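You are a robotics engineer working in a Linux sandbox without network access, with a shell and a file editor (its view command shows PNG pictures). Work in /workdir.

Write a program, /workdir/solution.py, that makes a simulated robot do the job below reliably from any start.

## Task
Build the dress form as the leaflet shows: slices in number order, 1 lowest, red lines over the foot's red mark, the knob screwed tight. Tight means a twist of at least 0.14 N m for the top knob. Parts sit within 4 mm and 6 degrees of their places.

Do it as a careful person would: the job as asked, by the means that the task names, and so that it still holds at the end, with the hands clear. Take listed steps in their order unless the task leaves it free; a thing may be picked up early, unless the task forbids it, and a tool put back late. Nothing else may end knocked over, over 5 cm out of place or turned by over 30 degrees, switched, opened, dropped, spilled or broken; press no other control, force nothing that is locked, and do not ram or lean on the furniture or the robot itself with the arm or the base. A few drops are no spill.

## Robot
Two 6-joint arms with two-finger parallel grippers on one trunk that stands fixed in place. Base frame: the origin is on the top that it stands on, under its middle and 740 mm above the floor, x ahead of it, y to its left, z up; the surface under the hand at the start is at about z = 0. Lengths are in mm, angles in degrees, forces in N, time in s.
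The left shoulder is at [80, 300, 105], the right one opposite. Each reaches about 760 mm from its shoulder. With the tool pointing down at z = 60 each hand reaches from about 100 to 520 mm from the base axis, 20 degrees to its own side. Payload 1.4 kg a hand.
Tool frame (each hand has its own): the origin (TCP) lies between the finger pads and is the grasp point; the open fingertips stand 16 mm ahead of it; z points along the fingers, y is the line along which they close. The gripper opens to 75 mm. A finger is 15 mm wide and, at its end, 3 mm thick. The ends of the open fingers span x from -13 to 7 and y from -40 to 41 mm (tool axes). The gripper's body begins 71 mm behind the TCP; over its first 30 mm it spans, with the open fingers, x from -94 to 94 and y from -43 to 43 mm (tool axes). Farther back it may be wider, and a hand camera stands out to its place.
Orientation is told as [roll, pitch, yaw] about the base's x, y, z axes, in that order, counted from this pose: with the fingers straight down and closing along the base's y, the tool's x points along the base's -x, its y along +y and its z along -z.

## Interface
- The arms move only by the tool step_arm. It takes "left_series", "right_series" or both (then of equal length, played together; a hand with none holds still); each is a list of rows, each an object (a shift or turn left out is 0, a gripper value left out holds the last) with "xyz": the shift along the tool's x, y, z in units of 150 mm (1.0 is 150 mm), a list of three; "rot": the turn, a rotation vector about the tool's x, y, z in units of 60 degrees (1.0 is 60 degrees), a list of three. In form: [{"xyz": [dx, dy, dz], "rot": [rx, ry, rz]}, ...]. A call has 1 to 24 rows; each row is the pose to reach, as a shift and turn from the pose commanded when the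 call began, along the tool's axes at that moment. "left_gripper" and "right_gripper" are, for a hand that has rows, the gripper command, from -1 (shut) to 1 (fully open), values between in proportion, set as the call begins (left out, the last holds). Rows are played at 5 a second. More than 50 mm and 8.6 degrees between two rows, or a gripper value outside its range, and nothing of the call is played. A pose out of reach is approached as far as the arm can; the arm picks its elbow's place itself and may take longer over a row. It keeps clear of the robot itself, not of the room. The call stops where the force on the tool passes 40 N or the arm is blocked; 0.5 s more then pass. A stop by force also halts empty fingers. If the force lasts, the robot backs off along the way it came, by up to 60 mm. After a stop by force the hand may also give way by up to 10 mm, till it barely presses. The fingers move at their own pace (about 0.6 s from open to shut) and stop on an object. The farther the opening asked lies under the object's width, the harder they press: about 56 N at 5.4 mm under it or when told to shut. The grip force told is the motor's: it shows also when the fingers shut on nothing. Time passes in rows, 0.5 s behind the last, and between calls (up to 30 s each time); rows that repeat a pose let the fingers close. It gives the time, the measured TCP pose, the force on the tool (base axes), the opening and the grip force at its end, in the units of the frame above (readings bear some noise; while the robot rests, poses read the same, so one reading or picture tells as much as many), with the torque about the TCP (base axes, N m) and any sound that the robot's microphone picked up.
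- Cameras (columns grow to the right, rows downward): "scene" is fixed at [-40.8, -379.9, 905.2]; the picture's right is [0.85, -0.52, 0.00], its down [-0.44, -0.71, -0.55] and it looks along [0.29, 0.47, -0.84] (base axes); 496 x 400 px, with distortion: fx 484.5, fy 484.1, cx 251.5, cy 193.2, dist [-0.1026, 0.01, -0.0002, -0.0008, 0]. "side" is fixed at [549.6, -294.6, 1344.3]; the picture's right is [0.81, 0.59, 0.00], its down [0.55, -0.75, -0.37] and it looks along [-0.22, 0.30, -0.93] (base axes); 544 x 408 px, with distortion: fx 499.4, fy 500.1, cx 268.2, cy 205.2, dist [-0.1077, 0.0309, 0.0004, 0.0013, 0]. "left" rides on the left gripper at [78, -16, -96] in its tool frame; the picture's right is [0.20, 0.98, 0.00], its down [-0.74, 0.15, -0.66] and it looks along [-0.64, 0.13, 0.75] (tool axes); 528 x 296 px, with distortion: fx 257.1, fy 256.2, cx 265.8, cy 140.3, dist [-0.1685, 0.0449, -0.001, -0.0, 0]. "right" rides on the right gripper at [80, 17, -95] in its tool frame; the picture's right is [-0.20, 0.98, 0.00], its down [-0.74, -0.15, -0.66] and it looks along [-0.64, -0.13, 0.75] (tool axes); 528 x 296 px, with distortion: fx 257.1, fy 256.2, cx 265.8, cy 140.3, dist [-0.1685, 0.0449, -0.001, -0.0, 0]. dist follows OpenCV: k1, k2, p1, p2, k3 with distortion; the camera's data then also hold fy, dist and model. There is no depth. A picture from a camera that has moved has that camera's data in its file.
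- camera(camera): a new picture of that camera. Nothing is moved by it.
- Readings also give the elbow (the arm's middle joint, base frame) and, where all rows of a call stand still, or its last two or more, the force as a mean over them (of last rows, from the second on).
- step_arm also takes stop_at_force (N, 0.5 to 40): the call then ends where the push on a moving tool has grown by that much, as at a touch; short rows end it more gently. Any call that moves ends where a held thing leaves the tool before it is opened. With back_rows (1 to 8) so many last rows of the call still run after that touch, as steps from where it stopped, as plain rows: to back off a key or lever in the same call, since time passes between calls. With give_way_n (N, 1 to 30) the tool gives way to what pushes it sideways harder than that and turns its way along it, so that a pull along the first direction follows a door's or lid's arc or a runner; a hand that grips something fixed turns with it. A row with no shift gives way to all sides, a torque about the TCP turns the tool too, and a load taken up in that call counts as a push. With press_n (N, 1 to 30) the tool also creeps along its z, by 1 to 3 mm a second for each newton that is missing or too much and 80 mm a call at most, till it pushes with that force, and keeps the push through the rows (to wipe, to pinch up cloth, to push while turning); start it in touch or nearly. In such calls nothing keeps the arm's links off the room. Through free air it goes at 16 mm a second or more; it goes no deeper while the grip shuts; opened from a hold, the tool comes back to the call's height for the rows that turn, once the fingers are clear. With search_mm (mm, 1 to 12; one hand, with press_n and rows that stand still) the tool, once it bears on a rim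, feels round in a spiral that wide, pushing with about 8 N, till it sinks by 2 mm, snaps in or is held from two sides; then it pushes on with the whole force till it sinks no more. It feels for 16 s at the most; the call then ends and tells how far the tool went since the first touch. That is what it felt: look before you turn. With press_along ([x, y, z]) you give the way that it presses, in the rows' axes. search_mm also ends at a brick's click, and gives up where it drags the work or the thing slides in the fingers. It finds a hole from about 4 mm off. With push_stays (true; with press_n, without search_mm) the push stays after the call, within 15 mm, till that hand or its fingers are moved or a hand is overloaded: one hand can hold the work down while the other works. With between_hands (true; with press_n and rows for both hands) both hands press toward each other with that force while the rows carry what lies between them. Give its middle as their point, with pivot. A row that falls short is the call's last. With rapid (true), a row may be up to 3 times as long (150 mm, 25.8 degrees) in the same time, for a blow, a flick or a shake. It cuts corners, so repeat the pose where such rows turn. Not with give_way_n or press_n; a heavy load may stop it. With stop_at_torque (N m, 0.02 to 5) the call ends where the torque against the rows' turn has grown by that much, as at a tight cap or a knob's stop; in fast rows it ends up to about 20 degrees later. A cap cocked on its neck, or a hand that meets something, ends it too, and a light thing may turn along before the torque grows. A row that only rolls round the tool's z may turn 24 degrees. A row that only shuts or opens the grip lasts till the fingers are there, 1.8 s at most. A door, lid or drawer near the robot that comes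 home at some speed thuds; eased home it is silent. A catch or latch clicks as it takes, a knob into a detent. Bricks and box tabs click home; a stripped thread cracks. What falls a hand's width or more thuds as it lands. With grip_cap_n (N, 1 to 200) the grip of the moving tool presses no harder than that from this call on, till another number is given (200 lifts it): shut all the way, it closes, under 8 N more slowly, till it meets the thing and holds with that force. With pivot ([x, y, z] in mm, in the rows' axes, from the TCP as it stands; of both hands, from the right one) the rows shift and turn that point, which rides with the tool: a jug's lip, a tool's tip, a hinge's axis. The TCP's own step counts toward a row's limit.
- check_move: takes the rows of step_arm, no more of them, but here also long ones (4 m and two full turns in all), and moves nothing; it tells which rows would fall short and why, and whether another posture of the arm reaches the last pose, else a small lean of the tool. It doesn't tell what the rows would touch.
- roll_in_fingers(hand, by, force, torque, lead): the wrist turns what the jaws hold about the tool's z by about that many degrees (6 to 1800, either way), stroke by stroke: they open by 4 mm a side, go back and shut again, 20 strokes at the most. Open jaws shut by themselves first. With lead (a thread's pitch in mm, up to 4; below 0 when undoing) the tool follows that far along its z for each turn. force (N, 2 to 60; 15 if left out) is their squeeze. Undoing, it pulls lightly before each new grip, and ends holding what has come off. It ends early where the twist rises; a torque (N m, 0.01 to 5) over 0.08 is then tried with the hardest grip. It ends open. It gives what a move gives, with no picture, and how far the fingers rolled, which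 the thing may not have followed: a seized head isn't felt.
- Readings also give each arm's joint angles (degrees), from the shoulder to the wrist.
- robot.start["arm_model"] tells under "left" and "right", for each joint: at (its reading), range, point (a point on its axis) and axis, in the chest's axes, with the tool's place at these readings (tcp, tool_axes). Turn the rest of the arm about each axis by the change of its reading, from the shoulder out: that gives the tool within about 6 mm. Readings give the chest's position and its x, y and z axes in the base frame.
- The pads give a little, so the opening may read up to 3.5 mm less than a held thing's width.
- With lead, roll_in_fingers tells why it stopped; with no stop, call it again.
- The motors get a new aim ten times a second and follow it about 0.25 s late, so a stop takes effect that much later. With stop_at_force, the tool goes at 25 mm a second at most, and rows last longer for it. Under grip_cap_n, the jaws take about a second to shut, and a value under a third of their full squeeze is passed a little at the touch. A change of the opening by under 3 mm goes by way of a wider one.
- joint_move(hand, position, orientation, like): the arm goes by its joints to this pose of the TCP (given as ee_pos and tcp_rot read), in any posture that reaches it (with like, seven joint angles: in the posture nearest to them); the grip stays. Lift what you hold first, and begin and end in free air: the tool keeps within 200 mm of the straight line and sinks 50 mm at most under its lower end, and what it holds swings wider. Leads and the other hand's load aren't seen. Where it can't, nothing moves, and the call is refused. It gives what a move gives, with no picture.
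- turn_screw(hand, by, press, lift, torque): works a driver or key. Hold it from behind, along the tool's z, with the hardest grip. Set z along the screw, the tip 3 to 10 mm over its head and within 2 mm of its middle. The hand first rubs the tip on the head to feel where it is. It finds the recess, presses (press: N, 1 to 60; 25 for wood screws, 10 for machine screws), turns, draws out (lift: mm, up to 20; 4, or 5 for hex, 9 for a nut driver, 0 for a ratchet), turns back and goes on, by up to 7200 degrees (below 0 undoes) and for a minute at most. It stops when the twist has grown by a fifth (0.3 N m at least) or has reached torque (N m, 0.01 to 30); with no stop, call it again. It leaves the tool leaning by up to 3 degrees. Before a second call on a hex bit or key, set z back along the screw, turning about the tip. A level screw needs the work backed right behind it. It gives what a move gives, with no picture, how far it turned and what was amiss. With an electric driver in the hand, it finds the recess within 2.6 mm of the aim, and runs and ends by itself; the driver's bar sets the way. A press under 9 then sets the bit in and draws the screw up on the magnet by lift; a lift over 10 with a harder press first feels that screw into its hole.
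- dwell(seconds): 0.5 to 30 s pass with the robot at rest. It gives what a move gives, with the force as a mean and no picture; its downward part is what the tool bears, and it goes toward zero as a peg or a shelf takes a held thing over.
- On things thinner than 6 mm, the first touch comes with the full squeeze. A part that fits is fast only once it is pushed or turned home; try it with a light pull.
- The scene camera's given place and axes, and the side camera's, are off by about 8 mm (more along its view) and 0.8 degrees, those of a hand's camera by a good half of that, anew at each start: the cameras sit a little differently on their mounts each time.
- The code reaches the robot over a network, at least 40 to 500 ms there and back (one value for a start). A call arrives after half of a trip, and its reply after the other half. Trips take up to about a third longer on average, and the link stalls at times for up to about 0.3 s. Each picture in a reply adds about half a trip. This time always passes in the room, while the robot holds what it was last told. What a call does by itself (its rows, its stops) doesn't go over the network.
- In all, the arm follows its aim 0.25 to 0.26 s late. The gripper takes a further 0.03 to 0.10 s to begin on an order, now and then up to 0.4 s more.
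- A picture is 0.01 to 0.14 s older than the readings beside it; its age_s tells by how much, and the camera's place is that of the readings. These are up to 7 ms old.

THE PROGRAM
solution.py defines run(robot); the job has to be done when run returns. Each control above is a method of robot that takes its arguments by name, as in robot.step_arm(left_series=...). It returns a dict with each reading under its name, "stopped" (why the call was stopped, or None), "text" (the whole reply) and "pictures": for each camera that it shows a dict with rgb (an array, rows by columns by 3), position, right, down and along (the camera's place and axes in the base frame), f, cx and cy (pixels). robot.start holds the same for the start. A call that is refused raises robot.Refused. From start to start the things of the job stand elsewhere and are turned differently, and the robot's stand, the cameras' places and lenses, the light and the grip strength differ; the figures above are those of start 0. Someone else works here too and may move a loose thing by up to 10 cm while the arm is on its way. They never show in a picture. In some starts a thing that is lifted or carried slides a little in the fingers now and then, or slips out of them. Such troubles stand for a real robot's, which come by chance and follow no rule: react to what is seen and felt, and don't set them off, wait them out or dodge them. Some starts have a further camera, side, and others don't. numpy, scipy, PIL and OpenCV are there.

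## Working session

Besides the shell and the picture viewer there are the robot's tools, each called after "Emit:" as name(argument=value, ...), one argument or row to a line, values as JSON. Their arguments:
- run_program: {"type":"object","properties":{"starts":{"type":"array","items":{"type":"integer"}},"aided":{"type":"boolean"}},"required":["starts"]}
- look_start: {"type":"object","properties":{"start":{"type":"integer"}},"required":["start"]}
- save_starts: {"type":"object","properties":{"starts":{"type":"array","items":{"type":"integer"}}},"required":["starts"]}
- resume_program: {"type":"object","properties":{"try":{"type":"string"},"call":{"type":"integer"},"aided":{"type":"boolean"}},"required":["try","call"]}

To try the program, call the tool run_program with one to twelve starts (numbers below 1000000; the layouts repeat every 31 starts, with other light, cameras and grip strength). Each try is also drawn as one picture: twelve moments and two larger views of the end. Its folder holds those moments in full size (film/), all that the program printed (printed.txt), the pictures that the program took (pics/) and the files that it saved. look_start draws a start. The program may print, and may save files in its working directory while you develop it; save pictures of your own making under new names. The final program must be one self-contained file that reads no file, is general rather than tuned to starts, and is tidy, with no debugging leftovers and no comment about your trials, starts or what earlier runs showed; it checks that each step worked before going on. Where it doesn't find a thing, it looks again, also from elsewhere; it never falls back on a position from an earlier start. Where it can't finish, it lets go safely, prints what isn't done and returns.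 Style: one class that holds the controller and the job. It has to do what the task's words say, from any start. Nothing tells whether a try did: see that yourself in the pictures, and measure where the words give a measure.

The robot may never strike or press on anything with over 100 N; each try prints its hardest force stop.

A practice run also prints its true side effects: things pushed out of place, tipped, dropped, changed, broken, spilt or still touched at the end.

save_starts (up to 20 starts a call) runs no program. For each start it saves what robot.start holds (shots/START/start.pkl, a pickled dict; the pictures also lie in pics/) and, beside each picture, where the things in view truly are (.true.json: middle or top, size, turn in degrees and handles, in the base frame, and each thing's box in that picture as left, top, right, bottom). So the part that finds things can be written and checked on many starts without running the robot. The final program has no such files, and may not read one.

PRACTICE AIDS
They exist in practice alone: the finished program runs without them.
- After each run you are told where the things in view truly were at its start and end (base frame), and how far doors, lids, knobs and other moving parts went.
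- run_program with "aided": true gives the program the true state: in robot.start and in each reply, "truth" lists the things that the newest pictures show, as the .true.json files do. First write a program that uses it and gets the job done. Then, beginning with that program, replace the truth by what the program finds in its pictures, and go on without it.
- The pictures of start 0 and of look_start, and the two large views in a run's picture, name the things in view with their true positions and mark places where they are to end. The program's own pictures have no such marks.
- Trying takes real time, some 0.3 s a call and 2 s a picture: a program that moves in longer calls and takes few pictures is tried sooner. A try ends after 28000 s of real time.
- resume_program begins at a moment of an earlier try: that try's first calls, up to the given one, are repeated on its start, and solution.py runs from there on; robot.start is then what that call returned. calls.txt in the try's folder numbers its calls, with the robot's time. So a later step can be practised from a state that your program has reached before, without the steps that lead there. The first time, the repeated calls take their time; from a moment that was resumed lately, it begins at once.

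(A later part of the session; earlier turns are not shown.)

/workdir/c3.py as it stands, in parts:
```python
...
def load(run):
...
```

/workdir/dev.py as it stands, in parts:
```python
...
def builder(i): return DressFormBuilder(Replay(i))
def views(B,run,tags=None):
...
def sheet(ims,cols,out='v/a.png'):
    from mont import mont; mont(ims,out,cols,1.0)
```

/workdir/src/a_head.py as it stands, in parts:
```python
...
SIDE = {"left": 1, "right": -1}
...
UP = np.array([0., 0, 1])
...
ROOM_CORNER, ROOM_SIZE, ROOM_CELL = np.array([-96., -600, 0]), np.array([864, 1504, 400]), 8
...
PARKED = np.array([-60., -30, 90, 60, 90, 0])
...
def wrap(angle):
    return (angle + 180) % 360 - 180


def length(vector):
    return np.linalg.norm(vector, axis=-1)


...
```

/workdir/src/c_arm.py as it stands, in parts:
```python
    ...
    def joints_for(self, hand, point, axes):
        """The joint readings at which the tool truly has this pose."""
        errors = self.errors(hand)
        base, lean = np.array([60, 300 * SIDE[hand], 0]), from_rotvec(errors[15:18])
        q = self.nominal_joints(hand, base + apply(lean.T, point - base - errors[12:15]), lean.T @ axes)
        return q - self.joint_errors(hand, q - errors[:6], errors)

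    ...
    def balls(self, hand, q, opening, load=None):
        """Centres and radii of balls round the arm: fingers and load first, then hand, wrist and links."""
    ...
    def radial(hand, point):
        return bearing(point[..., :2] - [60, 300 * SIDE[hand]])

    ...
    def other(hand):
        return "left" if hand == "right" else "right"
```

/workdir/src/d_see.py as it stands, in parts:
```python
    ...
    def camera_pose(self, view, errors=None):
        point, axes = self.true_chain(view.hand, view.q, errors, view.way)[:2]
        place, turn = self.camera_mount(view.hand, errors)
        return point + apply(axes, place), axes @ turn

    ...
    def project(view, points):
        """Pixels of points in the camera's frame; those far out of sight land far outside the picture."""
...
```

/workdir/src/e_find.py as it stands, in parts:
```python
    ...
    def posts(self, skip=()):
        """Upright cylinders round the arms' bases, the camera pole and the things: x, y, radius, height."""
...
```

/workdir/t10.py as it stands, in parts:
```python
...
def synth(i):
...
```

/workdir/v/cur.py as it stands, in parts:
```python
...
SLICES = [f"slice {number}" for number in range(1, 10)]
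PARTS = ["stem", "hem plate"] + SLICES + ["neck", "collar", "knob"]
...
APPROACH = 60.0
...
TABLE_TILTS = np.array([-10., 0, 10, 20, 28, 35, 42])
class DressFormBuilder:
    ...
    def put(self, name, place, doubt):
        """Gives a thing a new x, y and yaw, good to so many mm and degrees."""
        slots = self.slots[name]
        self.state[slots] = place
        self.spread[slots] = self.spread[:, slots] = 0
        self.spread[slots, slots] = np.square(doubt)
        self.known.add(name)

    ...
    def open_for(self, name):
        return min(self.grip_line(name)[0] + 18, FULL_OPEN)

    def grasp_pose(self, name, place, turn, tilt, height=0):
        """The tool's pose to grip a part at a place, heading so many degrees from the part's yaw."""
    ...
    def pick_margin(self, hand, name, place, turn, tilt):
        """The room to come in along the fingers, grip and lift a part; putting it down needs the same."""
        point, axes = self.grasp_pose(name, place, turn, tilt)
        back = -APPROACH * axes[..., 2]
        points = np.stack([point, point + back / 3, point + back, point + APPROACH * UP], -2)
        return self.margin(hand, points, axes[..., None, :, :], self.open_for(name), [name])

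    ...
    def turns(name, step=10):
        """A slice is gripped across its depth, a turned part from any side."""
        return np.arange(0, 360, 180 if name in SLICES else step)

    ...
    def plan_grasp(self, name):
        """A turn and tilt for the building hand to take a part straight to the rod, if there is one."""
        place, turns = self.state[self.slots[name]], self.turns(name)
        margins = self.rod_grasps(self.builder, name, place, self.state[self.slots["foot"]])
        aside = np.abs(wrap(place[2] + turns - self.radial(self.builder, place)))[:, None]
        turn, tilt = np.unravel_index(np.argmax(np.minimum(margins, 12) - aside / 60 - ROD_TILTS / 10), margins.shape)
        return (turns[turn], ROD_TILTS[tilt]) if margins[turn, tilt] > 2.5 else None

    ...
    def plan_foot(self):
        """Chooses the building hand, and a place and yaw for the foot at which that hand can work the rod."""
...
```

```bash
cd /workdir; cat src/e_find.py
```

```text
    # ---------------------------------------------------------------- finding things

    def observe(self, view, name):
        """Looks for a thing where it is believed to be and learns from it. Gives the fit, if it is in sight."""
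        self.fade(view.hand, view.q)
        point, axes, jacobian = self.relative(view, name)
        if not (0.5 * length(point) < point[2] < 600 and length(self.project(view, point) - [264, 148]) < 290):
            return None
        floor = np.diag([0.15, 0.15, 0.2 + 0.004 * point[2], 0.7, 0.7, 0.7]) ** 2
        expected = jacobian @ self.spread @ jacobian.T + floor
        slack = np.diag([1, 1, 1, 0.3, 0.3, 0.3]) ** 2
        found = self.fit(view, self.shapes[name], point, axes, expected + slack, self.cover(view, name))
        if found is None or found.share < (0.55 if name in self.known - set(self.stacked) else 0.12):
            return None
        change = np.linalg.solve(np.linalg.inv(expected) + found.information, found.pull)
        found.surprise = np.sqrt(change @ np.linalg.solve(expected, change))
        found.good = found.score > 0.4 and found.agreement > 0.4 and found.surprise < 6
        if found.good:
            self.learn(jacobian, found, floor)
        return found

    def observe_fingers(self, view):
        """Learns from the fingers' outline how the camera sits on the hand."""
        point, axes, jacobian = self.relative(view, "tool")
        floor = np.diag([0.3, 0.3, 0.8, 0.5, 0.5, 0.5]) ** 2
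        cover = np.full_like(view.hand_depth, 1e4)
        cover[-80:] = 1
        found = self.fit(view, self.fingers(view.opening), point, axes, jacobian @ self.spread @ jacobian.T + floor, cover)
        if found and found.score > 0.5:
            self.learn(jacobian, found, floor)
        return found

    def cover(self, view, name):
        """Depth of what may hide a thing: the hand, its load, and the form as far as it is built."""
        depth = view.hand_depth.copy()
        for other in ["foot", "rod"] + self.stacked if "foot" in self.known else []:
            if other != name:
                self.draw(view, depth, self.shapes[other], *self.relative(view, other)[:2])
        return depth

    def from_above(self, view, height, step):
        """A view laid out on a level plane, y growing with the row: colours, where they are valid, and the grid."""
        x, y = (np.arange(0, size, step, np.float32) + low for low, size in zip(ROOM_CORNER[:2], ROOM_SIZE))
        grid = np.dstack(np.broadcast_arrays(x, y[:, None], np.float32(height))).astype(np.float32)
        camera, turn = self.camera_pose(view)
        points = (grid - np.float32(camera)) @ np.float32(turn)
        pixels = self.project(view, points)
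        free = np.float32(cv2.erode(view.hand_depth, np.ones((7, 7))) > 1e3)
        valid = (self.sample(free, pixels) > 0.99) & (length(points) < 2.6 * (camera[2] - height))
        colour = self.sample(view.light, pixels)
        colour[~valid] = np.median(view.light, (0, 1))
        return colour, valid, grid

    @staticmethod
    def peaks(response, count, apart):
        """Rows and columns of the highest local maxima."""
        row, column = np.nonzero((response == cv2.dilate(response, np.ones((apart, apart)))) & (response > 0))
        best = np.argsort(-response[row, column])[:count]
        return list(zip(row[best], column[best]))

    def spot_slices(self, view):
        """The slices that a view shows, known by their marks: name, place, yaw and likeness."""
        colour, valid, grid = self.from_above(view, SLICE_HEIGHT, 1.5)
        detail = self.markings(colour)
        inner, outer = (cv2.GaussianBlur(colour[..., 0], (0, 0), size) for size in (1.7, 4))
        holes = (outer - inner) * outer
        spots = [(column + dx, row + dy) for row, column in self.peaks(holes * valid, 25, 5)
                 for dx in (-0.5, 0.0, 0.5) for dy in (-0.5, 0.0, 0.5)]
        if not spots:
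            return []
        layers = cv2.split(detail)
        patches = np.array([np.dstack([cv2.getRectSubPix(layer, (65, 65), spot) for layer in layers]).ravel()
                            for spot in spots])
        patterns, weights = self.patterns
        likeness = patches @ patterns.T / np.sqrt(patches ** 2 @ weights.T + 1e-6)
        camera, turn = self.camera_pose(view)
        sightings = []
        while likeness.max() > 0.53:
            spot, pattern = np.unravel_index(np.argmax(likeness), likeness.shape)
            point = grid[0, 0] + np.r_[1.5 * np.array(spots[spot]), 0]
            sightings.append(SimpleNamespace(name=SLICES[pattern // 72], place=np.r_[point[:2], 5 * (pattern % 72)],
                                             likeness=likeness.max(), view=view, ray=unit(point - camera) @ turn))
            likeness[length(np.array(spots) - spots[spot]) < 20] = 0
        return sightings

    def calibrate_roughly(self, views):
        """Fits the arms' errors and the slices' places to the rays along which the slices' holes were seen."""
        start, stiffness = self.state.copy(), np.linalg.inv(self.spread)
        for scales in ((60, 40, 25, 15, 10, 6), (10, 6, 4, 3)):
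            sightings = [sighting for view in views for sighting in self.spot_slices(view)]
            for name in {sighting.name for sighting in sightings}:
                own = [sighting for sighting in sightings if sighting.name == name]
                places = np.array([sighting.place for sighting in own])
                support = (length(places[:, None, :2] - places[:, :2]) < 1.5 * scales[0]) @ [s.likeness ** 6 for s in own]
                self.put(name, places[np.argmax(support + [s.likeness / 100 for s in own])], 0)
                stiffness[self.slots[name][:2], self.slots[name][:2]] = 1e-4
                stiffness[self.slots[name][2], self.slots[name][2]] = 1 / 4 ** 2
                start[self.slots[name]] = self.state[self.slots[name]]
            for scale in scales:
                information, pull = stiffness.copy(), stiffness @ (start - self.state)
                for sighting in sightings:
                    point, axes, jacobian = self.relative(sighting.view, sighting.name)
                    rim = SLICE_HEIGHT * axes[:, 2]
                    across = np.eye(3) - np.outer(sighting.ray, sighting.ray)
                    lever = across @ (jacobian[:3] + np.radians(np.cross(jacobian[3:].T, rim)).T)
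                    miss = -across @ (point + rim)
                    weight = 1 / (1 + (length(miss) / scale) ** 2) ** 2 / (0.7 * scale) ** 2
                    information += weight * lever.T @ lever
                    pull += weight * lever.T @ miss
                self.state += np.linalg.solve(information, pull)
        self.spread = np.linalg.inv(information)

    def overhead(self, views):
        """The median of the views, laid out just above the table at 3 mm a pixel; also where that is valid."""
        colours, valid, grids = map(np.array, zip(*(self.from_above(view, 10, 3) for view in views)))
        middle = np.maximum(valid.sum(0) - 1, 0) // 2
        ranked = np.sort(colours + 9 * (~valid & valid.any(0))[..., None], 0)
        return np.float32(np.take_along_axis(ranked, middle[None, ..., None], 0)[0]), valid.any(0), grids[0]

    @staticmethod
    def busyness(colour):
        """Near 0 where a view from above is as plain as the table, near 1 on outlines."""
        slope = np.square(np.gradient(np.log(colour + 0.08), axis=(0, 1))).sum((0, -1))
        return slope / (slope + 0.08 ** 2)

    def spot_turned(self, name, views, near):
        """Places with an outline of the thing's size and plain table round it, not far from the given points."""
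        colour, valid, grid = self.overhead(views)
        busy = self.busyness(colour) * ndimage.binary_erosion(valid, iterations=2)
        beyond = 3 * np.hypot(*np.mgrid[-25:26, -25:26]) - self.shapes[name].radius
        rim, around = np.abs(beyond + 1) < 4, np.abs(beyond - 13) < 5
        response = cv2.filter2D(busy, -1, rim / rim.sum() - around / around.sum())
        response[length(grid[..., None, :2] - near).min(-1) > 260] = 0
        for other in self.known - set(self.stacked):
            response[length(grid[..., :2] - self.place(other)[0][:2]) < 0.8 * self.shapes[other].radius + 8] = 0
        return [np.r_[grid[spot][:2], 0] for spot in self.peaks(response, 10, 9)]

    def mark_yaw(self, place, views):
        """The foot's yaw, by the redness round its top."""
        yaws = np.arange(0, 360, 3)
        ring = np.r_[place[:2], 0] + rot(2, yaws) @ np.mean(FOOT_MARK, 0)
        redness = 0
        for view in views:
            camera, turn = self.camera_pose(view)
            colour = self.sample(view.light, self.project(view, (ring - camera) @ turn))
            redness = redness + np.maximum(colour[:, 0] - 1.7 * colour[:, 1], 0)
        return yaws[np.argmax(ndimage.gaussian_filter1d(redness, 3, mode="wrap"))]

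    def try_place(self, name, place, views):
        """How well the views bear out that a thing is at a place; the filter is left as it was."""
        saved = self.state.copy(), self.spread.copy(), dict(self.posture), set(self.known)
        self.put(name, place, [4, 4, 5])
        scores = []
        for view in sorted(views, key=lambda view: length(self.relative(view, name)[0])):
            found = self.observe(view, name)
            if found:
                scores.append(found.score * found.agreement * (1 if found.good else 0.5))
            if len(scores) == 5 or (len(scores) == 3 and max(scores) < 0.15):
                break
        place = self.state[self.slots[name]]
        self.state, self.spread, self.posture, self.known = saved
        return sum(scores) / (len(scores) + 0.3), place

    def find(self, name, views):
        """Searches the views for a thing. Tells whether it was found."""
        self.known.discard(name)
        if name in SLICES:
            places = [seen.place for view in views for seen in self.spot_slices(view) if seen.name == name]
        else:
            places = self.spot_turned(name, views, np.array([self.place(known)[0][:2] for known in self.known]))
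        if name == "foot":
            places = [np.r_[place[:2], self.mark_yaw(place, views)] for place in places]
        trials = [self.try_place(name, place, views) for place in places]
        self.trials = trials
        score, place = max(trials, key=lambda trial: trial[0], default=(0, None))
        if score < 0.25:
            return False
        self.put(name, place, [2, 2, 4])
        for view in views:
            self.observe(view, name)
        return True

    def tall_points(self, views):
        """Points on whatever stands up from the table, from features that two views share."""
        features = []
        for view in views:
            lens = view.picture
            keys, looks = cv2.SIFT_create(800).detectAndCompute(lens["rgb"], np.uint8(view.hand_depth > 1e3))
            if len(keys) > 10:
                matrix = np.array([[lens["f"], 0, lens["cx"]], [0, lens["fy"], lens["cy"]], [0, 0, 1]])
                flat = cv2.undistortPoints(cv2.KeyPoint_convert(keys), matrix, np.array(lens["dist"]))[:, 0]
                camera, turn = self.camera_pose(view)
                features.append((camera, unit(np.c_[flat, np.ones(len(flat))]) @ turn.T, unit(looks)))
        points = [np.zeros((0, 3))]
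        for (camera, rays, looks), (camera2, rays2, looks2) in itertools.combinations(features, 2):
            unlike = 1 - looks @ looks2.T
            best, second = np.partition(unlike, 1, 1)[:, :2].T
            rays2 = rays2[unlike.argmin(1)]
            normal = np.cross(rays, rays2)
            depth = (np.cross(camera2 - camera, rays2) * normal).sum(-1) / (length(normal) ** 2 + 1e-9)
            met = (best < 0.5 * second) & (np.abs(unit(normal) @ (camera2 - camera)) < 2) & (length(normal) > 0.15)
            points.append((camera + depth[:, None] * rays)[met & (depth > 100)])
        points = np.vstack(points)
        points = points[(points[:, 2] > 30) & (points[:, 2] < 290)]
        return points[cKDTree(points).query_ball_point(points, 30, return_length=True) > 3]

    def map_room(self, views):
        """Maps the free table, and the distance of every point from what else is there."""
        colour, valid, grid = self.overhead(views)
        beside = np.min([length(grid[..., :2] - [x, y]) - radius for x, y, radius, _ in self.posts()[4:]], 0)
        colour = cv2.medianBlur(colour, 5)
        ratio = np.log((colour + 0.08) / (np.median(colour[(beside > 12) & (beside < 30)], 0) + 0.08))
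        table = ((self.busyness(colour) < 0.6) & valid & (np.abs(ratio.mean(-1) + 0.2) < 0.47)
                 & (np.ptp(ratio, axis=-1) < 0.18) | (beside < 12))
        disc = np.hypot(*np.mgrid[-6:7, -6:7]) < 6.5
        regions = ndimage.label(ndimage.binary_erosion(table, disc))[0]
        table = ndimage.binary_dilation(np.isin(regions, regions[beside < 0]) & (regions > 0), disc)
        blobs = ndimage.label(~table)[0]
        table |= (np.bincount(blobs.ravel()) < 200)[blobs]
        size = tuple(ROOM_SIZE[1::-1] // ROOM_CELL)
        self.table = cv2.resize(ndimage.distance_transform_edt(table).T * 3, size, interpolation=cv2.INTER_AREA)
        points = self.tall_points(views)
        points = points[length(np.abs(points[:, :2]) - [60, 300]) > 160]
        cells = np.clip((points[:, :2] - ROOM_CORNER[:2]) // ROOM_CELL, 0, np.array(size[::-1]) - 1).astype(int)
        heights = np.full(self.table.shape, 45.0)
        np.maximum.at(heights, tuple(cells.T), points[:, 2])
        crowded = ndimage.uniform_filter(np.float32(heights > 60), 7) > 0.15
        self.set_room(np.where((self.table < 2) | crowded & (heights > 60), ndimage.maximum_filter(heights, (3, 7)), -100))

    def set_room(self, heights):
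        self.heights = heights
        free = np.arange(0, ROOM_SIZE[2], ROOM_CELL) > heights[..., None]
        self.room = ROOM_CELL * (ndimage.distance_transform_edt(free) - 0.5)

    def posts(self, skip=()):
        """Upright cylinders round the arms' bases, the camera pole and the things: x, y, radius, height."""
        posts = [(60, 300, 55, 150), (60, -300, 55, 150), (-5, 0, 45, 1000), (0, 0, 60, 90)]
        for name in self.known - set(skip) - set(self.stacked) - {held.name for held in self.held.values() if held}:
            shape, (point, axes) = self.shapes[name], self.place(name)
            if name == "foot":
                posts += [(*point[:2], shape.radius, 16), (*point[:2], 7, ROD_TOP), (*point[:2], 45, self.seat())]
            else:
                width = np.abs(shape.faces[..., 1]).max()
                posts += [(*(point + end * (shape.radius - width) * axes[:, 0])[:2], width + 1, shape.height)
                          for end in ((-1, 0, 1) if name in SLICES else (0,))]
        return np.array(posts)

    def seat(self, name=None):
        """The height at which a part, or else the next one, sits on the rod."""
        below = self.stacked if name is None else PARTS[:PARTS.index(name)]
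        return sum(self.shapes[part].height for part in ["foot"] + below)
```

```bash
cd /workdir; cat src/f_plan.py; cat t10.py; cat dev.py; cat lay.py; cat mock.py
```

```text
    # ---------------------------------------------------------------- planning

    def grip_line(self, name):
        """A part's width between the pads, and the middle of that width along its y."""
        across = self.shapes[name].faces[..., 1]
        return np.ptp(across), (across.max() + across.min()) / 2

    def open_for(self, name):
        return min(self.grip_line(name)[0] + 18, FULL_OPEN)

    def grasp_pose(self, name, place, turn, tilt, height=0):
        """The tool's pose to grip a part at a place, heading so many degrees from the part's yaw."""
        yaw, turn, tilt, height = np.broadcast_arrays(place[..., 2], turn, tilt, height)
        axes = hand_axes(yaw + turn, tilt)
        tip = -apply(axes, [FINGER[-1, 1], 0, FINGER[-1, 0]])[..., 2]
        middle = place * [1, 1, 0] + apply(rot(2, yaw), [0, self.grip_line(name)[1], 0])
        lift = tip + height + TIP_HEIGHTS.get(name, 2.0)
        return middle - apply(rot(2, yaw + turn), [2.5, 0, 0]) + lift[..., None] * UP, axes

    def pick_margin(self, hand, name, place, turn, tilt):
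        """The room to come in along the fingers, grip and lift a part; putting it down needs the same."""
        point, axes = self.grasp_pose(name, place, turn, tilt)
        back = -APPROACH * axes[..., 2]
        points = np.stack([point, point + back / 3, point + back, point + APPROACH * UP], -2)
        return self.margin(hand, points, axes[..., None, :, :], self.open_for(name), [name])

    def rod_margin(self, hand, name, foot, turn, tilt):
        """The room to bring a part over the rod and down it."""
        heights = np.array([ROD_TOP + 15, max(self.seat(name), ROD_TOP - 85)])
        points, axes = self.grasp_pose(name, foot[..., None, :], np.asarray(turn)[..., None],
                                       np.asarray(tilt)[..., None], heights)
        return self.margin(hand, points, axes, self.open_for(name), [name, "foot"])

    @staticmethod
    def turns(name, step=10):
        """A slice is gripped across its depth, a turned part from any side."""
        return np.arange(0, 360, 180 if name in SLICES else step)

    def rod_grasps(self, hand, name, places, foot, step=10):
        """Margins by place, turn and tilt of the grips with which a part can also go on the rod."""
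        turns = self.turns(name, step)[:, None]
        at_rod = self.rod_margin(hand, name, foot, turns, ROD_TILTS)
        at_rod = at_rod if name in SLICES else at_rod.max(0)
        return np.minimum(self.pick_margin(hand, name, places[..., None, None, :], turns, ROD_TILTS), at_rod)

    def plan_grasp(self, name):
        """A turn and tilt for the building hand to take a part straight to the rod, if there is one."""
        place, turns = self.state[self.slots[name]], self.turns(name)
        margins = self.rod_grasps(self.builder, name, place, self.state[self.slots["foot"]])
        aside = np.abs(wrap(place[2] + turns - self.radial(self.builder, place)))[:, None]
        turn, tilt = np.unravel_index(np.argmax(np.minimum(margins, 12) - aside / 60 - ROD_TILTS / 10), margins.shape)
        return (turns[turn], ROD_TILTS[tilt]) if margins[turn, tilt] > 2.5 else None

    def free_spots(self, name, gap):
        """Points on the table among the parts' places where a thing has this gap all round."""
        cells = np.argwhere(self.table > self.shapes[name].radius + 12)
        spots = ROOM_CORNER[:2] + ROOM_CELL * (cells + 0.5)
        posts = self.posts([name])
        posts[:, 2] += 35 * (posts[:, 3] > 100)
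        free = (length(spots[:, None] - posts[:, :2]) - posts[:, 2]).min(1) > self.shapes[name].radius + gap
        return spots[free & (length(spots[:, None] - self.first_places).min(1) < 130)]

    def plan_move(self, name):
        """A hand, turn, tilt and new place for a part, from where the building hand can take it to the rod."""
        place, turns = self.state[self.slots[name]], self.turns(name)
        spots = self.free_spots(name, 12)
        places = np.c_[spots[self.random.integers(len(spots), size=300)], self.random.uniform(0, 360, 300)]
        onward = self.rod_grasps(self.builder, name, places, self.state[self.slots["foot"]], 90).max((1, 2))
        best = np.argsort(-onward)[:120]
        places, onward, plans = places[best], onward[best], []
        for hand in self.fit_hands():
            margins = self.pick_margin(hand, name, place, turns[:, None], TABLE_TILTS)
            for flat in np.argsort(-np.minimum(margins, 12) + np.abs(TABLE_TILTS - 28) / 20, None)[:4]:
                turn, tilt = turns[flat // len(TABLE_TILTS)], TABLE_TILTS[flat % len(TABLE_TILTS)]
                room = np.minimum(self.pick_margin(hand, name, places, turn, tilt), min(margins.flat[flat], 10))
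                worth = (room + np.minimum(onward, 10) - 20 * (room < 2) - 8 * (onward < 4)
                         - length(places[:, :2] - place[:2]) / 100 - abs(tilt - 28) / 20)
                plans.append((worth.max(), room[np.argmax(worth)], hand, turn, tilt, places[np.argmax(worth)]))
        _, room, *plan = max(plans, key=lambda plan: plan[0])
        if room < -8:
            raise Trouble(f"no hand can get at the {name}")
        return plan

    def fit_hands(self):
        """The hands whose errors are known well enough to work with."""
        return [hand for hand in SIDE if np.sqrt(self.spread.diagonal()[self.slots[hand][3:6]]).max() < 1.5]

    def foot_grasp_pose(self, foot, turn, tilt, height=0):
        yaw, turn, tilt, height = np.broadcast_arrays(foot[..., 2], turn, tilt, height)
        return foot * [1, 1, 0] + (FOOT_GRIP_HEIGHT + height[..., None]) * UP, hand_axes(yaw + turn, tilt)

    def plan_foot(self):
        """Chooses the building hand, and a place and yaw for the foot at which that hand can work the rod."""
        foot = self.state[self.slots["foot"]]
        spots = self.free_spots("foot", 10)
        spots = spots[length(spots - foot[:2]) < 260]
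        spots = np.vstack([foot[:2], spots[self.random.permutation(len(spots))[:80]]])
        loose = [name for name in PARTS if name in self.known and name not in self.stacked]
        plans = []
        for hand in self.fit_hands():
            direct = {name: self.pick_margin(hand, name, self.state[self.slots[name]], self.turns(name, 30)[:, None],
                                             ROD_TILTS[1:3]).max(-1) > 3 for name in loose}
            for turn in (0, 180):
                yaws = self.radial(hand, spots)[:, None] - turn + np.array([-15, 0, 15])
                yaws = np.c_[np.full(len(spots), foot[2]), yaws]
                places = np.dstack([np.repeat(spots[:, None], 4, 1), yaws])
                room = self.rod_margin(hand, SLICES[0], places[..., None, :], turn, ROD_TILTS[1:3])
                moved, turned = length(spots - foot[:2])[:, None], np.abs(wrap(yaws - foot[2]))
                regrips = sum(not (ok[turn // 180] if name in SLICES else ok.any()) for name, ok in direct.items())
                worth = (2 * np.minimum(room, [4, 9]).mean(-1) - regrips - 4 * (moved > 0) - moved / 40
                         - 0.5 * (turned > 0) - turned / 120)
                plans.append((worth.max(), hand, places.reshape(-1, 3)[np.argmax(worth)]))
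        return max(plans, key=lambda plan: plan[0])[1:]

    def viewpoints(self, hand, target, distance, tilts):
        """Joint readings, with their headings, that show a point just beyond the fingertips."""
        heading, tilt = (grid.ravel() for grid in np.meshgrid(np.arange(-100, 101, 10), tilts))
        heading = heading + self.radial(hand, target)
        axes = hand_axes(heading, tilt)
        sight = self.mount[hand][0] + distance * np.array([-0.43, 0.1 * SIDE[hand], 0.897])
        points = (target - apply(axes, sight))[:, None]
        good = self.margin(hand, points, axes[:, None], FULL_OPEN) > 14
        good &= points[:, 0, 2] > 75
        return self.joints_for(hand, points[good, 0], axes[good]), heading[good]
from dev import *
def synth(i):
    B=builder(i); T=tplaces(i)
    for n in T: B.put(n,T[n],[.5,.5,.5])
    B.spread[:84,:84]*=0.01
    X,Y=np.meshgrid(*[ROOM_CORNER[k]+np.arange(0,ROOM_SIZE[k],8)+4 for k in(0,1)],indexing='ij'); P=np.array([T[n][:2] for n in T])
    x0=max(500,T['foot'][0]+60,max(T[n][0]+25 for n in T if abs(T[n][1]-T['foot'][1])<150)); yc=np.mean([P[:,1].min(),P[:,1].max()])
    H=np.full(X.shape,-100.); leaf=(X>x0)&(abs(Y-yc-40)<200)&(length(np.dstack([X,Y])[:,:,None]-P).min(-1)>35); H[leaf]=np.clip((X[leaf]-x0+12)*1.9,45,266)
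    H[(Y<P[:,1].min()-50)&(X>200)|(Y>P[:,1].max()+50)|(X<95)&(abs(abs(Y)-300)<100)]=45
    B.table=ndimage.distance_transform_edt(H<0)*8; B.set_room(H); B.first_places=P
    return B,T
if __name__=='__main__':
  for i in map(int,sys.argv[1:]):
    B,T=synth(i); t=time.time(); h,f=B.plan_foot(); B.builder=h; B.put('foot',f,[.5]*3); out=''
    for n in PARTS:
        if n not in T: out+=' ?'; B.stacked.append(n); continue
        for k in range(4):
            g=B.plan_grasp(n)
            if g: out+=' %d'%g[1]; break
            hh,tu,ti,pl=B.plan_move(n); B.put(n,pl,[.5]*3); out+=' '+hh[0].upper()+'>'
        B.stacked.append(n)
    print(i,h[0],'r %d moved %d turned %d'%(length(f[:2]-[60,300*SIDE[h]]),length(f[:2]-T['foot'][:2]),wrap(f[2]-T['foot'][2])),out,'%.0fs'%(time.time()-t),flush=True)
"offline harness: replays logged pictures through the real class"
import os; os.environ["OMP_NUM_THREADS"]=os.environ["OPENBLAS_NUM_THREADS"]="1"
import glob,pickle,numpy as np,cv2,time,sys
from lay import truth
np.set_printoptions(precision=2,suppress=True,linewidth=200)
open("v/cur.py","w").write("".join(open(p).read() for p in sorted(glob.glob("src/*.py")))); exec(compile(open("v/cur.py").read(),"v/cur.py","exec")); cv2.setNumThreads(1)
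NM={'dress form foot':'foot','turned stem':'stem','hem plate':'hem plate','pale neck':'neck','brass collar':'collar','top knob':'knob'}
NM.update({f'number {w} slice':f'slice {i+1}' for i,w in enumerate('one two three four five six seven eight nine'.split())})
def tplaces(i,T=None):
    out={}
    for n,t in (T or truth(i%31)).items():
        if n not in NM: continue
        n=NM[n]; off=0
        if n in SLICES: k=SLICES.index(n); z=TORSO[2*k:2*k+3]; off=(z[:,1].max()-z[:,2].max())/2
        out[n]=np.r_[np.array(t['centre'][:2])+(rot(2,t['yaw'])@[0,off,0])[:2],t['yaw']]
    return out
class Replay:
    def __init__(s,i): s.start=pickle.load(open(f'shots/{i}/start.pkl','rb'))
    def camera(s,camera): return {'pictures':{camera:s.pic}}
def builder(i): return DressFormBuilder(Replay(i))
def views(B,run,tags=None):
    V=[]
    for tag,e in pickle.load(open(run+'/log.pkl','rb')):
        if not e.get('pictures') or (tags and not tag.startswith(tags)): continue
        h=list(e['pictures'])[0]
        if h not in SIDE: continue
        B.robot.pic=e['pictures'][h]; B.reading[h+'_grip_width']=e[h+'_grip_width']; B.way[h]=e['way'][h] if 'way' in e else np.zeros(6)
        v=B.look(h); v.tag=tag; V.append(v)
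    return V
def overlay(v,E,sc=4,pad=12,box=None,gam=0.8):
    P=np.vstack([e.pixels for e in E]); lo=np.maximum(P.min(0)-pad,0).astype(int); hi=(P.max(0)+pad).astype(int)
    if box is not None: lo,hi=np.array(box[:2]),np.array(box[2:])
    im=v.picture['rgb'][lo[1]:hi[1],lo[0]:hi[0],::-1]
    if sc>20: sc=sc/max(im.shape[:2])
    im=cv2.resize(im,None,fx=sc,fy=sc,interpolation=cv2.INTER_CUBIC); im=(255*(im/255.)**gam).astype(np.uint8)
    for e in E:
        for p,a,m in zip(e.pixels,e.across,e.marked):
            c=(p-lo+0.5)*sc-0.5; cv2.circle(im,tuple(np.round(c*8).astype(int)),7,(255,255,0) if m else (0,255,0),-1,cv2.LINE_AA,3)
    return im
def sheet(ims,cols,out='v/a.png'):
    from mont import mont; mont(ims,out,cols,1.0)
import json,glob,pickle,numpy as np
def truth(i):
    T={}
    for f in glob.glob(f'shots/{i}/pics/*.true.json'):
        for t in json.load(open(f))['things']: T[t['name']]=t
    return T
if __name__=='__main__':
    import collections
    A=collections.defaultdict(list)
    for i in range(31):
        T=truth(i); s=pickle.load(open(f'shots/{i}/start.pkl','rb'))
        print(i,len(T),list(s['pictures']),s['left_ee_pos'],s['right_ee_pos'],s['left_tcp_rot'],T.get('dress form foot',{}).get('centre'),T.get('dress form foot',{}).get('yaw'),s['pictures']['scene']['position'])
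        for n,t in T.items(): A[n].append(t['centre']+[t['yaw'],t['tilt']]+t['size'])
    np.set_printoptions(linewidth=200,suppress=True)
    for n,a in A.items():
        a=np.array(a); print(n,len(a),a.min(0),a.max(0))
"kinematic stand-in for dry runs"
import pickle,numpy as np
from kin import *
class Mock:
    class Refused(Exception): pass
    def __init__(s,i):
        s.start=pickle.load(open(f'shots/{i}/start.pkl','rb')); s.st={k:v for k,v in s.start.items() if k.startswith(('left_','right_'))}; s.t=0; s.n=0
        from lay import truth
        s.start['truth']=list(truth(i).values())
    def rep(s,**k): return dict(s.st,t=s.t,stopped=None,text='',pictures={},truth=s.start['truth'],**k)
    def step_arm(s,**k):
        s.n+=1; ex={}
        for h in SG:
            if h+'_series' not in k: continue
            rows=k[h+'_series']; assert 1<=len(rows)<=24
            p0=np.array(s.st[h+'_ee_pos']);R=Rot.from_euler('xyz',s.st[h+'_tcp_rot'],degrees=True).as_matrix()@R0; lp,lR=p0,R
            for r in rows:
                p=p0+R@np.array(r['xyz'])*150; RR=R@Rot.from_rotvec(np.array(r['rot'])*60,degrees=True).as_matrix()
                f=3 if k.get('rapid') else 1; assert np.linalg.norm(p-lp)<50*f and Rot.from_matrix(lR.T@RR).magnitude()<np.radians(8.6*f),'row too long'
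                if margin(ik(h,p,RR))<0: ex={'out of reach':1}; print('MOCK out of reach',h,p.round(),ik(h,p,RR)); break
                lp,lR=p,RR
            s.t+=0.5+len(rows)/5
            s.st[h+'_ee_pos']=list(lp); s.st[h+'_tcp_rot']=list(Rot.from_matrix(lR@R0).as_euler('xyz',degrees=True))
            if h+'_gripper' in k: s.st[h+'_grip_width']=(k[h+'_gripper']+1)*37.5
        return s.rep(**ex)
    def dwell(s,**k): return s.rep()
    def camera(s,camera): return dict(stopped=None,text='',pictures={camera:s.start['pictures'][camera]},truth=s.start['truth'])
    def joint_move(s,hand,position,orientation,**k):
        s.st[hand+'_ee_pos']=position; s.st[hand+'_tcp_rot']=orientation; return s.rep()
```

```bash
cd /workdir; cat > t11.py <<'E'
from t10 import *
i=int(sys.argv[1]); B,T=synth(i); h,f=B.plan_foot(); B.builder=h; print(h,f,T['foot']); B.put('foot',f,[.5]*3)
for n in PARTS:
    if n not in T: continue
    p=T[n]
    print(n,p,'direct',B.plan_grasp(n))
    if n in SLICES:
        for hand in SIDE:
            print('   ',hand,'r %d'%length(p[:2]-[60,300*SIDE[hand]]),'rel',wrap(p[2]+np.array([0,180])-B.radial(hand,p)),B.pick_margin(hand,n,p,B.turns(n)[:,None],TABLE_TILTS).round().tolist())
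    B.stacked.append(n)
E
python3 t11.py 0
```

```text
left [ 329.    107.   -200.66] [329. 107. -91.]
stem [259. 219.   3.] direct (np.int64(0), np.float64(32.0))
hem plate [509. 387. -16.] direct None
slice 1 [342.  -17.3   0. ] direct None
    left r 424 rel [  48.37 -131.63] [[-24.0, 7.0, 9.0, 9.0, 9.0, 9.0, 5.0], [-17.0, -23.0, -32.0, -42.0, -160.0, -160.0, -160.0]]
    right r 399 rel [-45.07 134.93] [[-8.0, 7.0, 9.0, 9.0, 9.0, 9.0, 10.0], [-22.0, -29.0, -38.0, -48.0, -57.0, -160.0, -160.0]]
slice 2 [419.49 299.21 158.  ] direct (np.int64(180), np.float64(32.0))
    left r 359 rel [158.13 -21.87] [[-75.0, -79.0, -85.0, -91.0, -96.0, -100.0, -160.0], [-15.0, 13.0, 23.0, 24.0, 24.0, 24.0, 18.0]]
    right r 698 rel [ 98.96 -81.04] [[-160.0, -160.0, -160.0, -160.0, -160.0, -160.0, -160.0], [-160.0, -160.0, -160.0, -160.0, -160.0, -160.0, -160.0]]
slice 3 [ 191.07  178.18 -101.  ] direct None
    left r 178 rel [-58.09 121.91] [[34.0, 35.0, 36.0, 39.0, 35.0, 19.0, 3.0], [33.0, 14.0, -11.0, -34.0, -49.0, -61.0, -72.0]]
    right r 495 rel [-175.67    4.33] [[-118.0, -118.0, -160.0, -160.0, -160.0, -160.0, -160.0], [-160.0, -160.0, -160.0, 38.0, 36.0, 22.0, 6.0]]
slice 4 [225.83 288.58 158.  ] direct None
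    left r 166 rel [161.94 -18.06] [[-68.0, -80.0, -92.0, -100.0, -105.0, -109.0, -112.0], [6.0, -3.0, -20.0, -21.0, -20.0, -20.0, -24.0]]
    right r 611 rel [ 83.74 -96.26] [[-160.0, -160.0, -160.0, -160.0, -160.0, -160.0, -160.0], [-160.0, -160.0, -160.0, -160.0, -160.0, -160.0, -160.0]]
slice 5 [230.88 -54.72  76.  ] direct (np.int64(180), np.float64(32.0))
    left r 393 rel [140.28 -39.72] [[-34.0, -40.0, -49.0, -58.0, -66.0, -160.0, -160.0], [-8.0, 21.0, 33.0, 20.0, 10.0, 8.0, 8.0]]
    right r 298 rel [  20.86 -159.14] [[2.0, 33.0, 54.0, 55.0, 52.0, 36.0, 18.0], [-74.0, -79.0, -86.0, -93.0, -98.0, -102.0, -105.0]]
slice 6 [104.62  24.5  114.  ] direct None
    left r 279 rel [-165.2   14.8] [[-91.0, -95.0, -100.0, -105.0, -108.0, -111.0, -113.0], [-10.0, -14.0, -17.0, -18.0, -18.0, -18.0, -18.0]]
    right r 327 rel [  31.83 -148.17] [[-18.0, -17.0, -18.0, -18.0, -16.0, -14.0, -11.0], [-48.0, -55.0, -64.0, -73.0, -80.0, -86.0, -92.0]]
slice 7 [ 348.49 -164.81 -170.  ] direct None
    left r 547 rel [-111.83   68.17] [[-160.0, -160.0, -160.0, -160.0, -160.0, -160.0, -160.0], [-160.0, -160.0, -160.0, -160.0, -160.0, -160.0, -160.0]]
    right r 318 rel [164.89 -15.11] [[-89.0, -92.0, -97.0, -102.0, -105.0, -108.0, -111.0], [7.0, 9.0, 11.0, 13.0, 14.0, 15.0, 15.0]]
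slice 8 [372.97 203.15 179.  ] direct None
    left r 327 rel [-163.81   16.19] [[-88.0, -92.0, -97.0, -101.0, -105.0, -108.0, -111.0], [10.0, 4.0, -6.0, -13.0, -13.0, -13.0, -13.0]]
    right r 592 rel [120.88 -59.12] [[-160.0, -160.0, -160.0, -160.0, -160.0, -160.0, -160.0], [-160.0, -160.0, -160.0, -160.0, -160.0, -160.0, -160.0]]
slice 9 [445.01  -1.1  -84.  ] direct None
    left r 488 rel [-45.97 134.03] [[-160.0, -160.0, -160.0, -11.0, -16.0, -13.0, -9.0], [-24.0, -28.0, -160.0, -160.0, -160.0, -160.0, -160.0]]
    right r 487 rel [-121.82   58.18] [[-3.0, -3.0, -160.0, -160.0, -160.0, -160.0, -160.0], [-160.0, -160.0, -149.0, 3.0, 1.0, -1.0, -3.0]]
neck [258.  24.  86.] direct (np.int64(250), np.float64(35.0))
collar [ 229. -201.  144.] direct (np.int64(140), np.float64(32.0))
knob [349. -89. -45.] direct (np.int64(350), np.float64(32.0))
```

View /workdir/shots/0/pics/000_side.png

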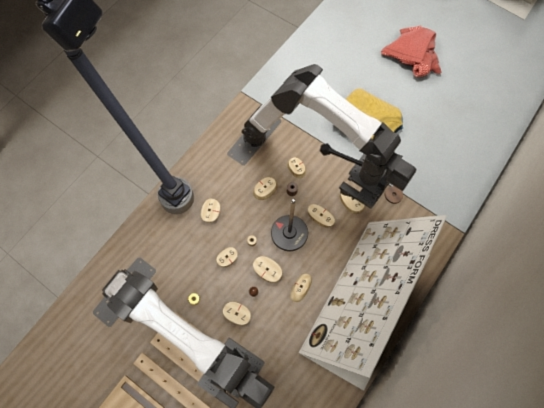

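```bash
cd /workdir; ls shots/0/pics runs | head -60; cat > t12.py <<'E'
from t10 import *
def why(B,hand,name,place,turn,tilt):
    point,axes=B.grasp_pose(name,place,turn,tilt); back=-APPROACH*axes[:,2]
    for p in (point,point+back,point+APPROACH*UP):
        q=B.joints_for(hand,p,axes); c,r=B.balls(hand,q,B.open_for(name)); posts=B.posts([name])
        across=np.maximum(length(c[:,None,:2]-posts[:,:2])-posts[:,2],0); above=np.maximum(c[:,None,2]-posts[:,3],0); tp=np.hypot(across,above)-r[:,None]; tp[-9:,0 if hand=='left' else 1]=999
        b,k=np.unravel_index(tp.argmin(),tp.shape)
        room=ndimage.map_coordinates(B.room,((c-ROOM_CORNER)/8).T,order=1,mode='nearest')-r
        far,fr=B.balls(B.other(hand),PARKED,75); big=fr>18
        oth=(length(c[:,None]-far[big])-fr[big]).min(-1)-r-25
        slf=(length(c[:-9,None]-c[None,-5:])-r[-5:]).min(-1)-r[:-9]-5
        print(q.round(),'post %.0f ball %d/%d'%(tp.min(),b,len(r)),c[b].round(),posts[k].round(),'room %.0f ball %d'%(room.min(),room.argmin()),'other %.0f self %.0f ball %d'%(oth.min(),slf.min(),slf.argmin()),'floor %.0f'%(c[22:,2]-r[22:]).min())
if __name__=='__main__':
    B,T=synth(0); B.builder='left'
    for n,h,tu,ti in [('slice 6','left',180,10),('slice 6','left',180,30),('slice 6','right',0,20),('slice 4','left',180,20),('slice 8','left',180,30),('slice 9','left',0,28)]:
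        B.stacked=PARTS[:PARTS.index(n)]
        print(n,h,tu,ti); why(B,h,n,T[n],tu,ti)
E
python3 t12.py
```

```text
runs:
003_start3
004_start0
005_start0
006_start0
007_start0
008_start0
009_start0
010_start0
011_start12
011_start13
011_start23
011_start4
011_start5
011_start8
012_start1
012_start12
012_start2
012_start3
012_start43
012_start6
012_start7
013_start12
014_start12

shots/0/pics:
000_left.json
000_left.png
000_left.true.json
000_right.json
000_right.png
000_right.true.json
000_scene.json
000_scene.png
000_scene.true.json
000_side.json
000_side.png
000_side.true.json
slice 6 left 180 10
[ 79.   6. 122.  42.  92.  13.] post -16 ball 19/53 [62. 10. 63.] [ 0.  0. 60. 90.] room 71 ball 52 other 105 self 96 ball 26 floor 76
[ 80.  -0. 115.  55.  92.  14.] post -1 ball 17/53 [64. 21. 97.] [ 0.  0. 60. 90.] room 72 ball 52 other 93 self 85 ball 26 floor 116
[ 79.   2. 112.  56.  92.  13.] post 1 ball 17/53 [68. 12. 97.] [ 0.  0. 60. 90.] room 72 ball 52 other 88 self 93 ball 26 floor 116
slice 6 left 180 30
[ 83. -10. 141.  20.  98.  15.] post -18 ball 19/53 [56. 24. 60.] [ 0.  0. 60. 90.] room 39 ball 26 other 147 self 105 ball 43 floor 48
[ 85. -22. 137.  37. 100.  17.] post -1 ball 17/53 [53. 45. 89.] [ 0.  0. 60. 90.] room 61 ball 26 other 148 self 71 ball 26 floor 100
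[ 83. -16. 131.  36.  98.  15.] post -1 ball 17/53 [65. 18. 97.] [ 0.  0. 60. 90.] room 70 ball 52 other 125 self 89 ball 26 floor 108
slice 6 right 0 20
[ 80.  10. 119.  35.  79. -33.] post -18 ball 9/53 [58. 19. 77.] [ 0.  0. 60. 90.] room 71 ball 52 other 90 self 136 ball 26 floor 70
[ 78.   2. 114.  48.  78. -35.] post 6 ball 10/53 [ 59.  17. 153.] [  -5.    0.   45. 1000.] room 72 ball 52 other 94 self 118 ball 26 floor 116
[ 80.   6. 109.  49.  79. -33.] post 2 ball 9/53 [ 58.  19. 137.] [  -5.    0.   45. 1000.] room 72 ball 52 other 73 self 129 ball 26 floor 116
slice 4 left 180 20
[  2. -31. 151.  41.  83. -19.] post -20 ball 26/53 [103. 319.  90.] [ 60. 300.  55. 150.] room 28 ball 26 other 365 self 14 ball 26 floor 70
[ -2. -39. 141.  59.  82. -22.] post -20 ball 26/53 [ 84. 327. 146.] [ 60. 300.  55. 150.] room 60 ball 52 other 363 self -21 ball 26 floor 104
[  2. -34. 139.  56.  83. -19.] post -20 ball 26/53 [103. 319. 150.] [ 60. 300.  55. 150.] room 63 ball 52 other 367 self -11 ball 26 floor 107
slice 8 left 180 30
[ 20.   1. 131.  19.  99.  16.] post -9 ball 19/53 [352. 157.  60.] [329. 107.  45. 180.] room 72 ball 52 other 357 self 129 ball 43 floor 48
[ 22. -10. 128.  33. 100.  18.] post -13 ball 19/53 [322. 158. 112.] [329. 107.  45. 180.] room 71 ball 52 other 361 self 110 ball 26 floor 100
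[ 20.  -4. 122.  34.  99.  16.] post -9 ball 19/53 [352. 157. 120.] [329. 107.  45. 180.] room 72 ball 52 other 362 self 128 ball 26 floor 108
slice 9 left 0 28
[ 34.  40.  75.  46.  69. -46.] post -16 ball 45/53 [340. 110. 276.] [329. 107.   7. 250.] room 4 ball 8 other 306 self 139 ball 43 floor 52
[ 31.  34.  72.  55.  68. -49.] post 25 ball 45/53 [333. 133. 314.] [329. 107.   7. 250.] room 27 ball 0 other 316 self 139 ball 43 floor 105
[ 34.  39.  64.  58.  69. -46.] post 22 ball 45/53 [338. 111. 314.] [329. 107.   7. 250.] room 29 ball 0 other 306 self 139 ball 43 floor 104
```

```bash
cd /workdir; cat > t13.py <<'E'
from dev import *
B=builder(0); st=pickle.load(open('v/state0.pkl','rb')); print(type(st), getattr(st,'shape',None) if not isinstance(st,(tuple,list,dict)) else len(st))
s=st[0] if isinstance(st,(tuple,list)) else st
print(len(s),len(B.state))
B.state[:len(s)]=s if len(s)==len(B.state) else 0
V=views(B,'runs/010_start0',('survey',))
ims=[]
for v in V:
    c,t=B.camera_pose(v); px=B.project(v,(np.array([[0,0,30.]])-c)@t)[0]
    if 10<px[0]<518 and 10<px[1]<250 and ((np.array([0,0,30.])-c)@t)[2]>0:
        im=cv2.resize(v.picture['rgb'][:,:,::-1],None,fx=3,fy=3,interpolation=cv2.INTER_CUBIC); im=(255*(im/255.)**0.6).astype(np.uint8)
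        a=np.radians(np.arange(0,360,10))
        for r,z,col in [(50,0,(0,255,0)),(50,30,(0,255,255)),(30,60,(255,0,255)),(20,120,(0,0,255)),(20,200,(0,0,255))]:
            for p in B.project(v,(np.c_[r*np.cos(a),r*np.sin(a),0*a+z]-c)@t): cv2.circle(im,tuple(np.int32(p*3+1)),1,col,-1)
        x,y=np.int32(px*3); x=np.clip(x-200,0,im.shape[1]-400); y=np.clip(y-250,0,im.shape[0]-400); ims.append(im[y:y+400,x:x+400]); print(v.hand,c.round(),px.round())
sheet(ims[:6],3)
E
python3 t13.py
```

```text
<class 'numpy.ndarray'> (129,)
129 129
right [141. -23. 441.] [113.  49.]
right [267. -55. 481.] [51. 90.]
right [ 306. -167.  449.] [ 58. 124.]
left [126.  21. 457.] [419.  78.]
left [251.  55. 497.] [484. 112.]
left [296. 170. 463.] [477. 139.]
```

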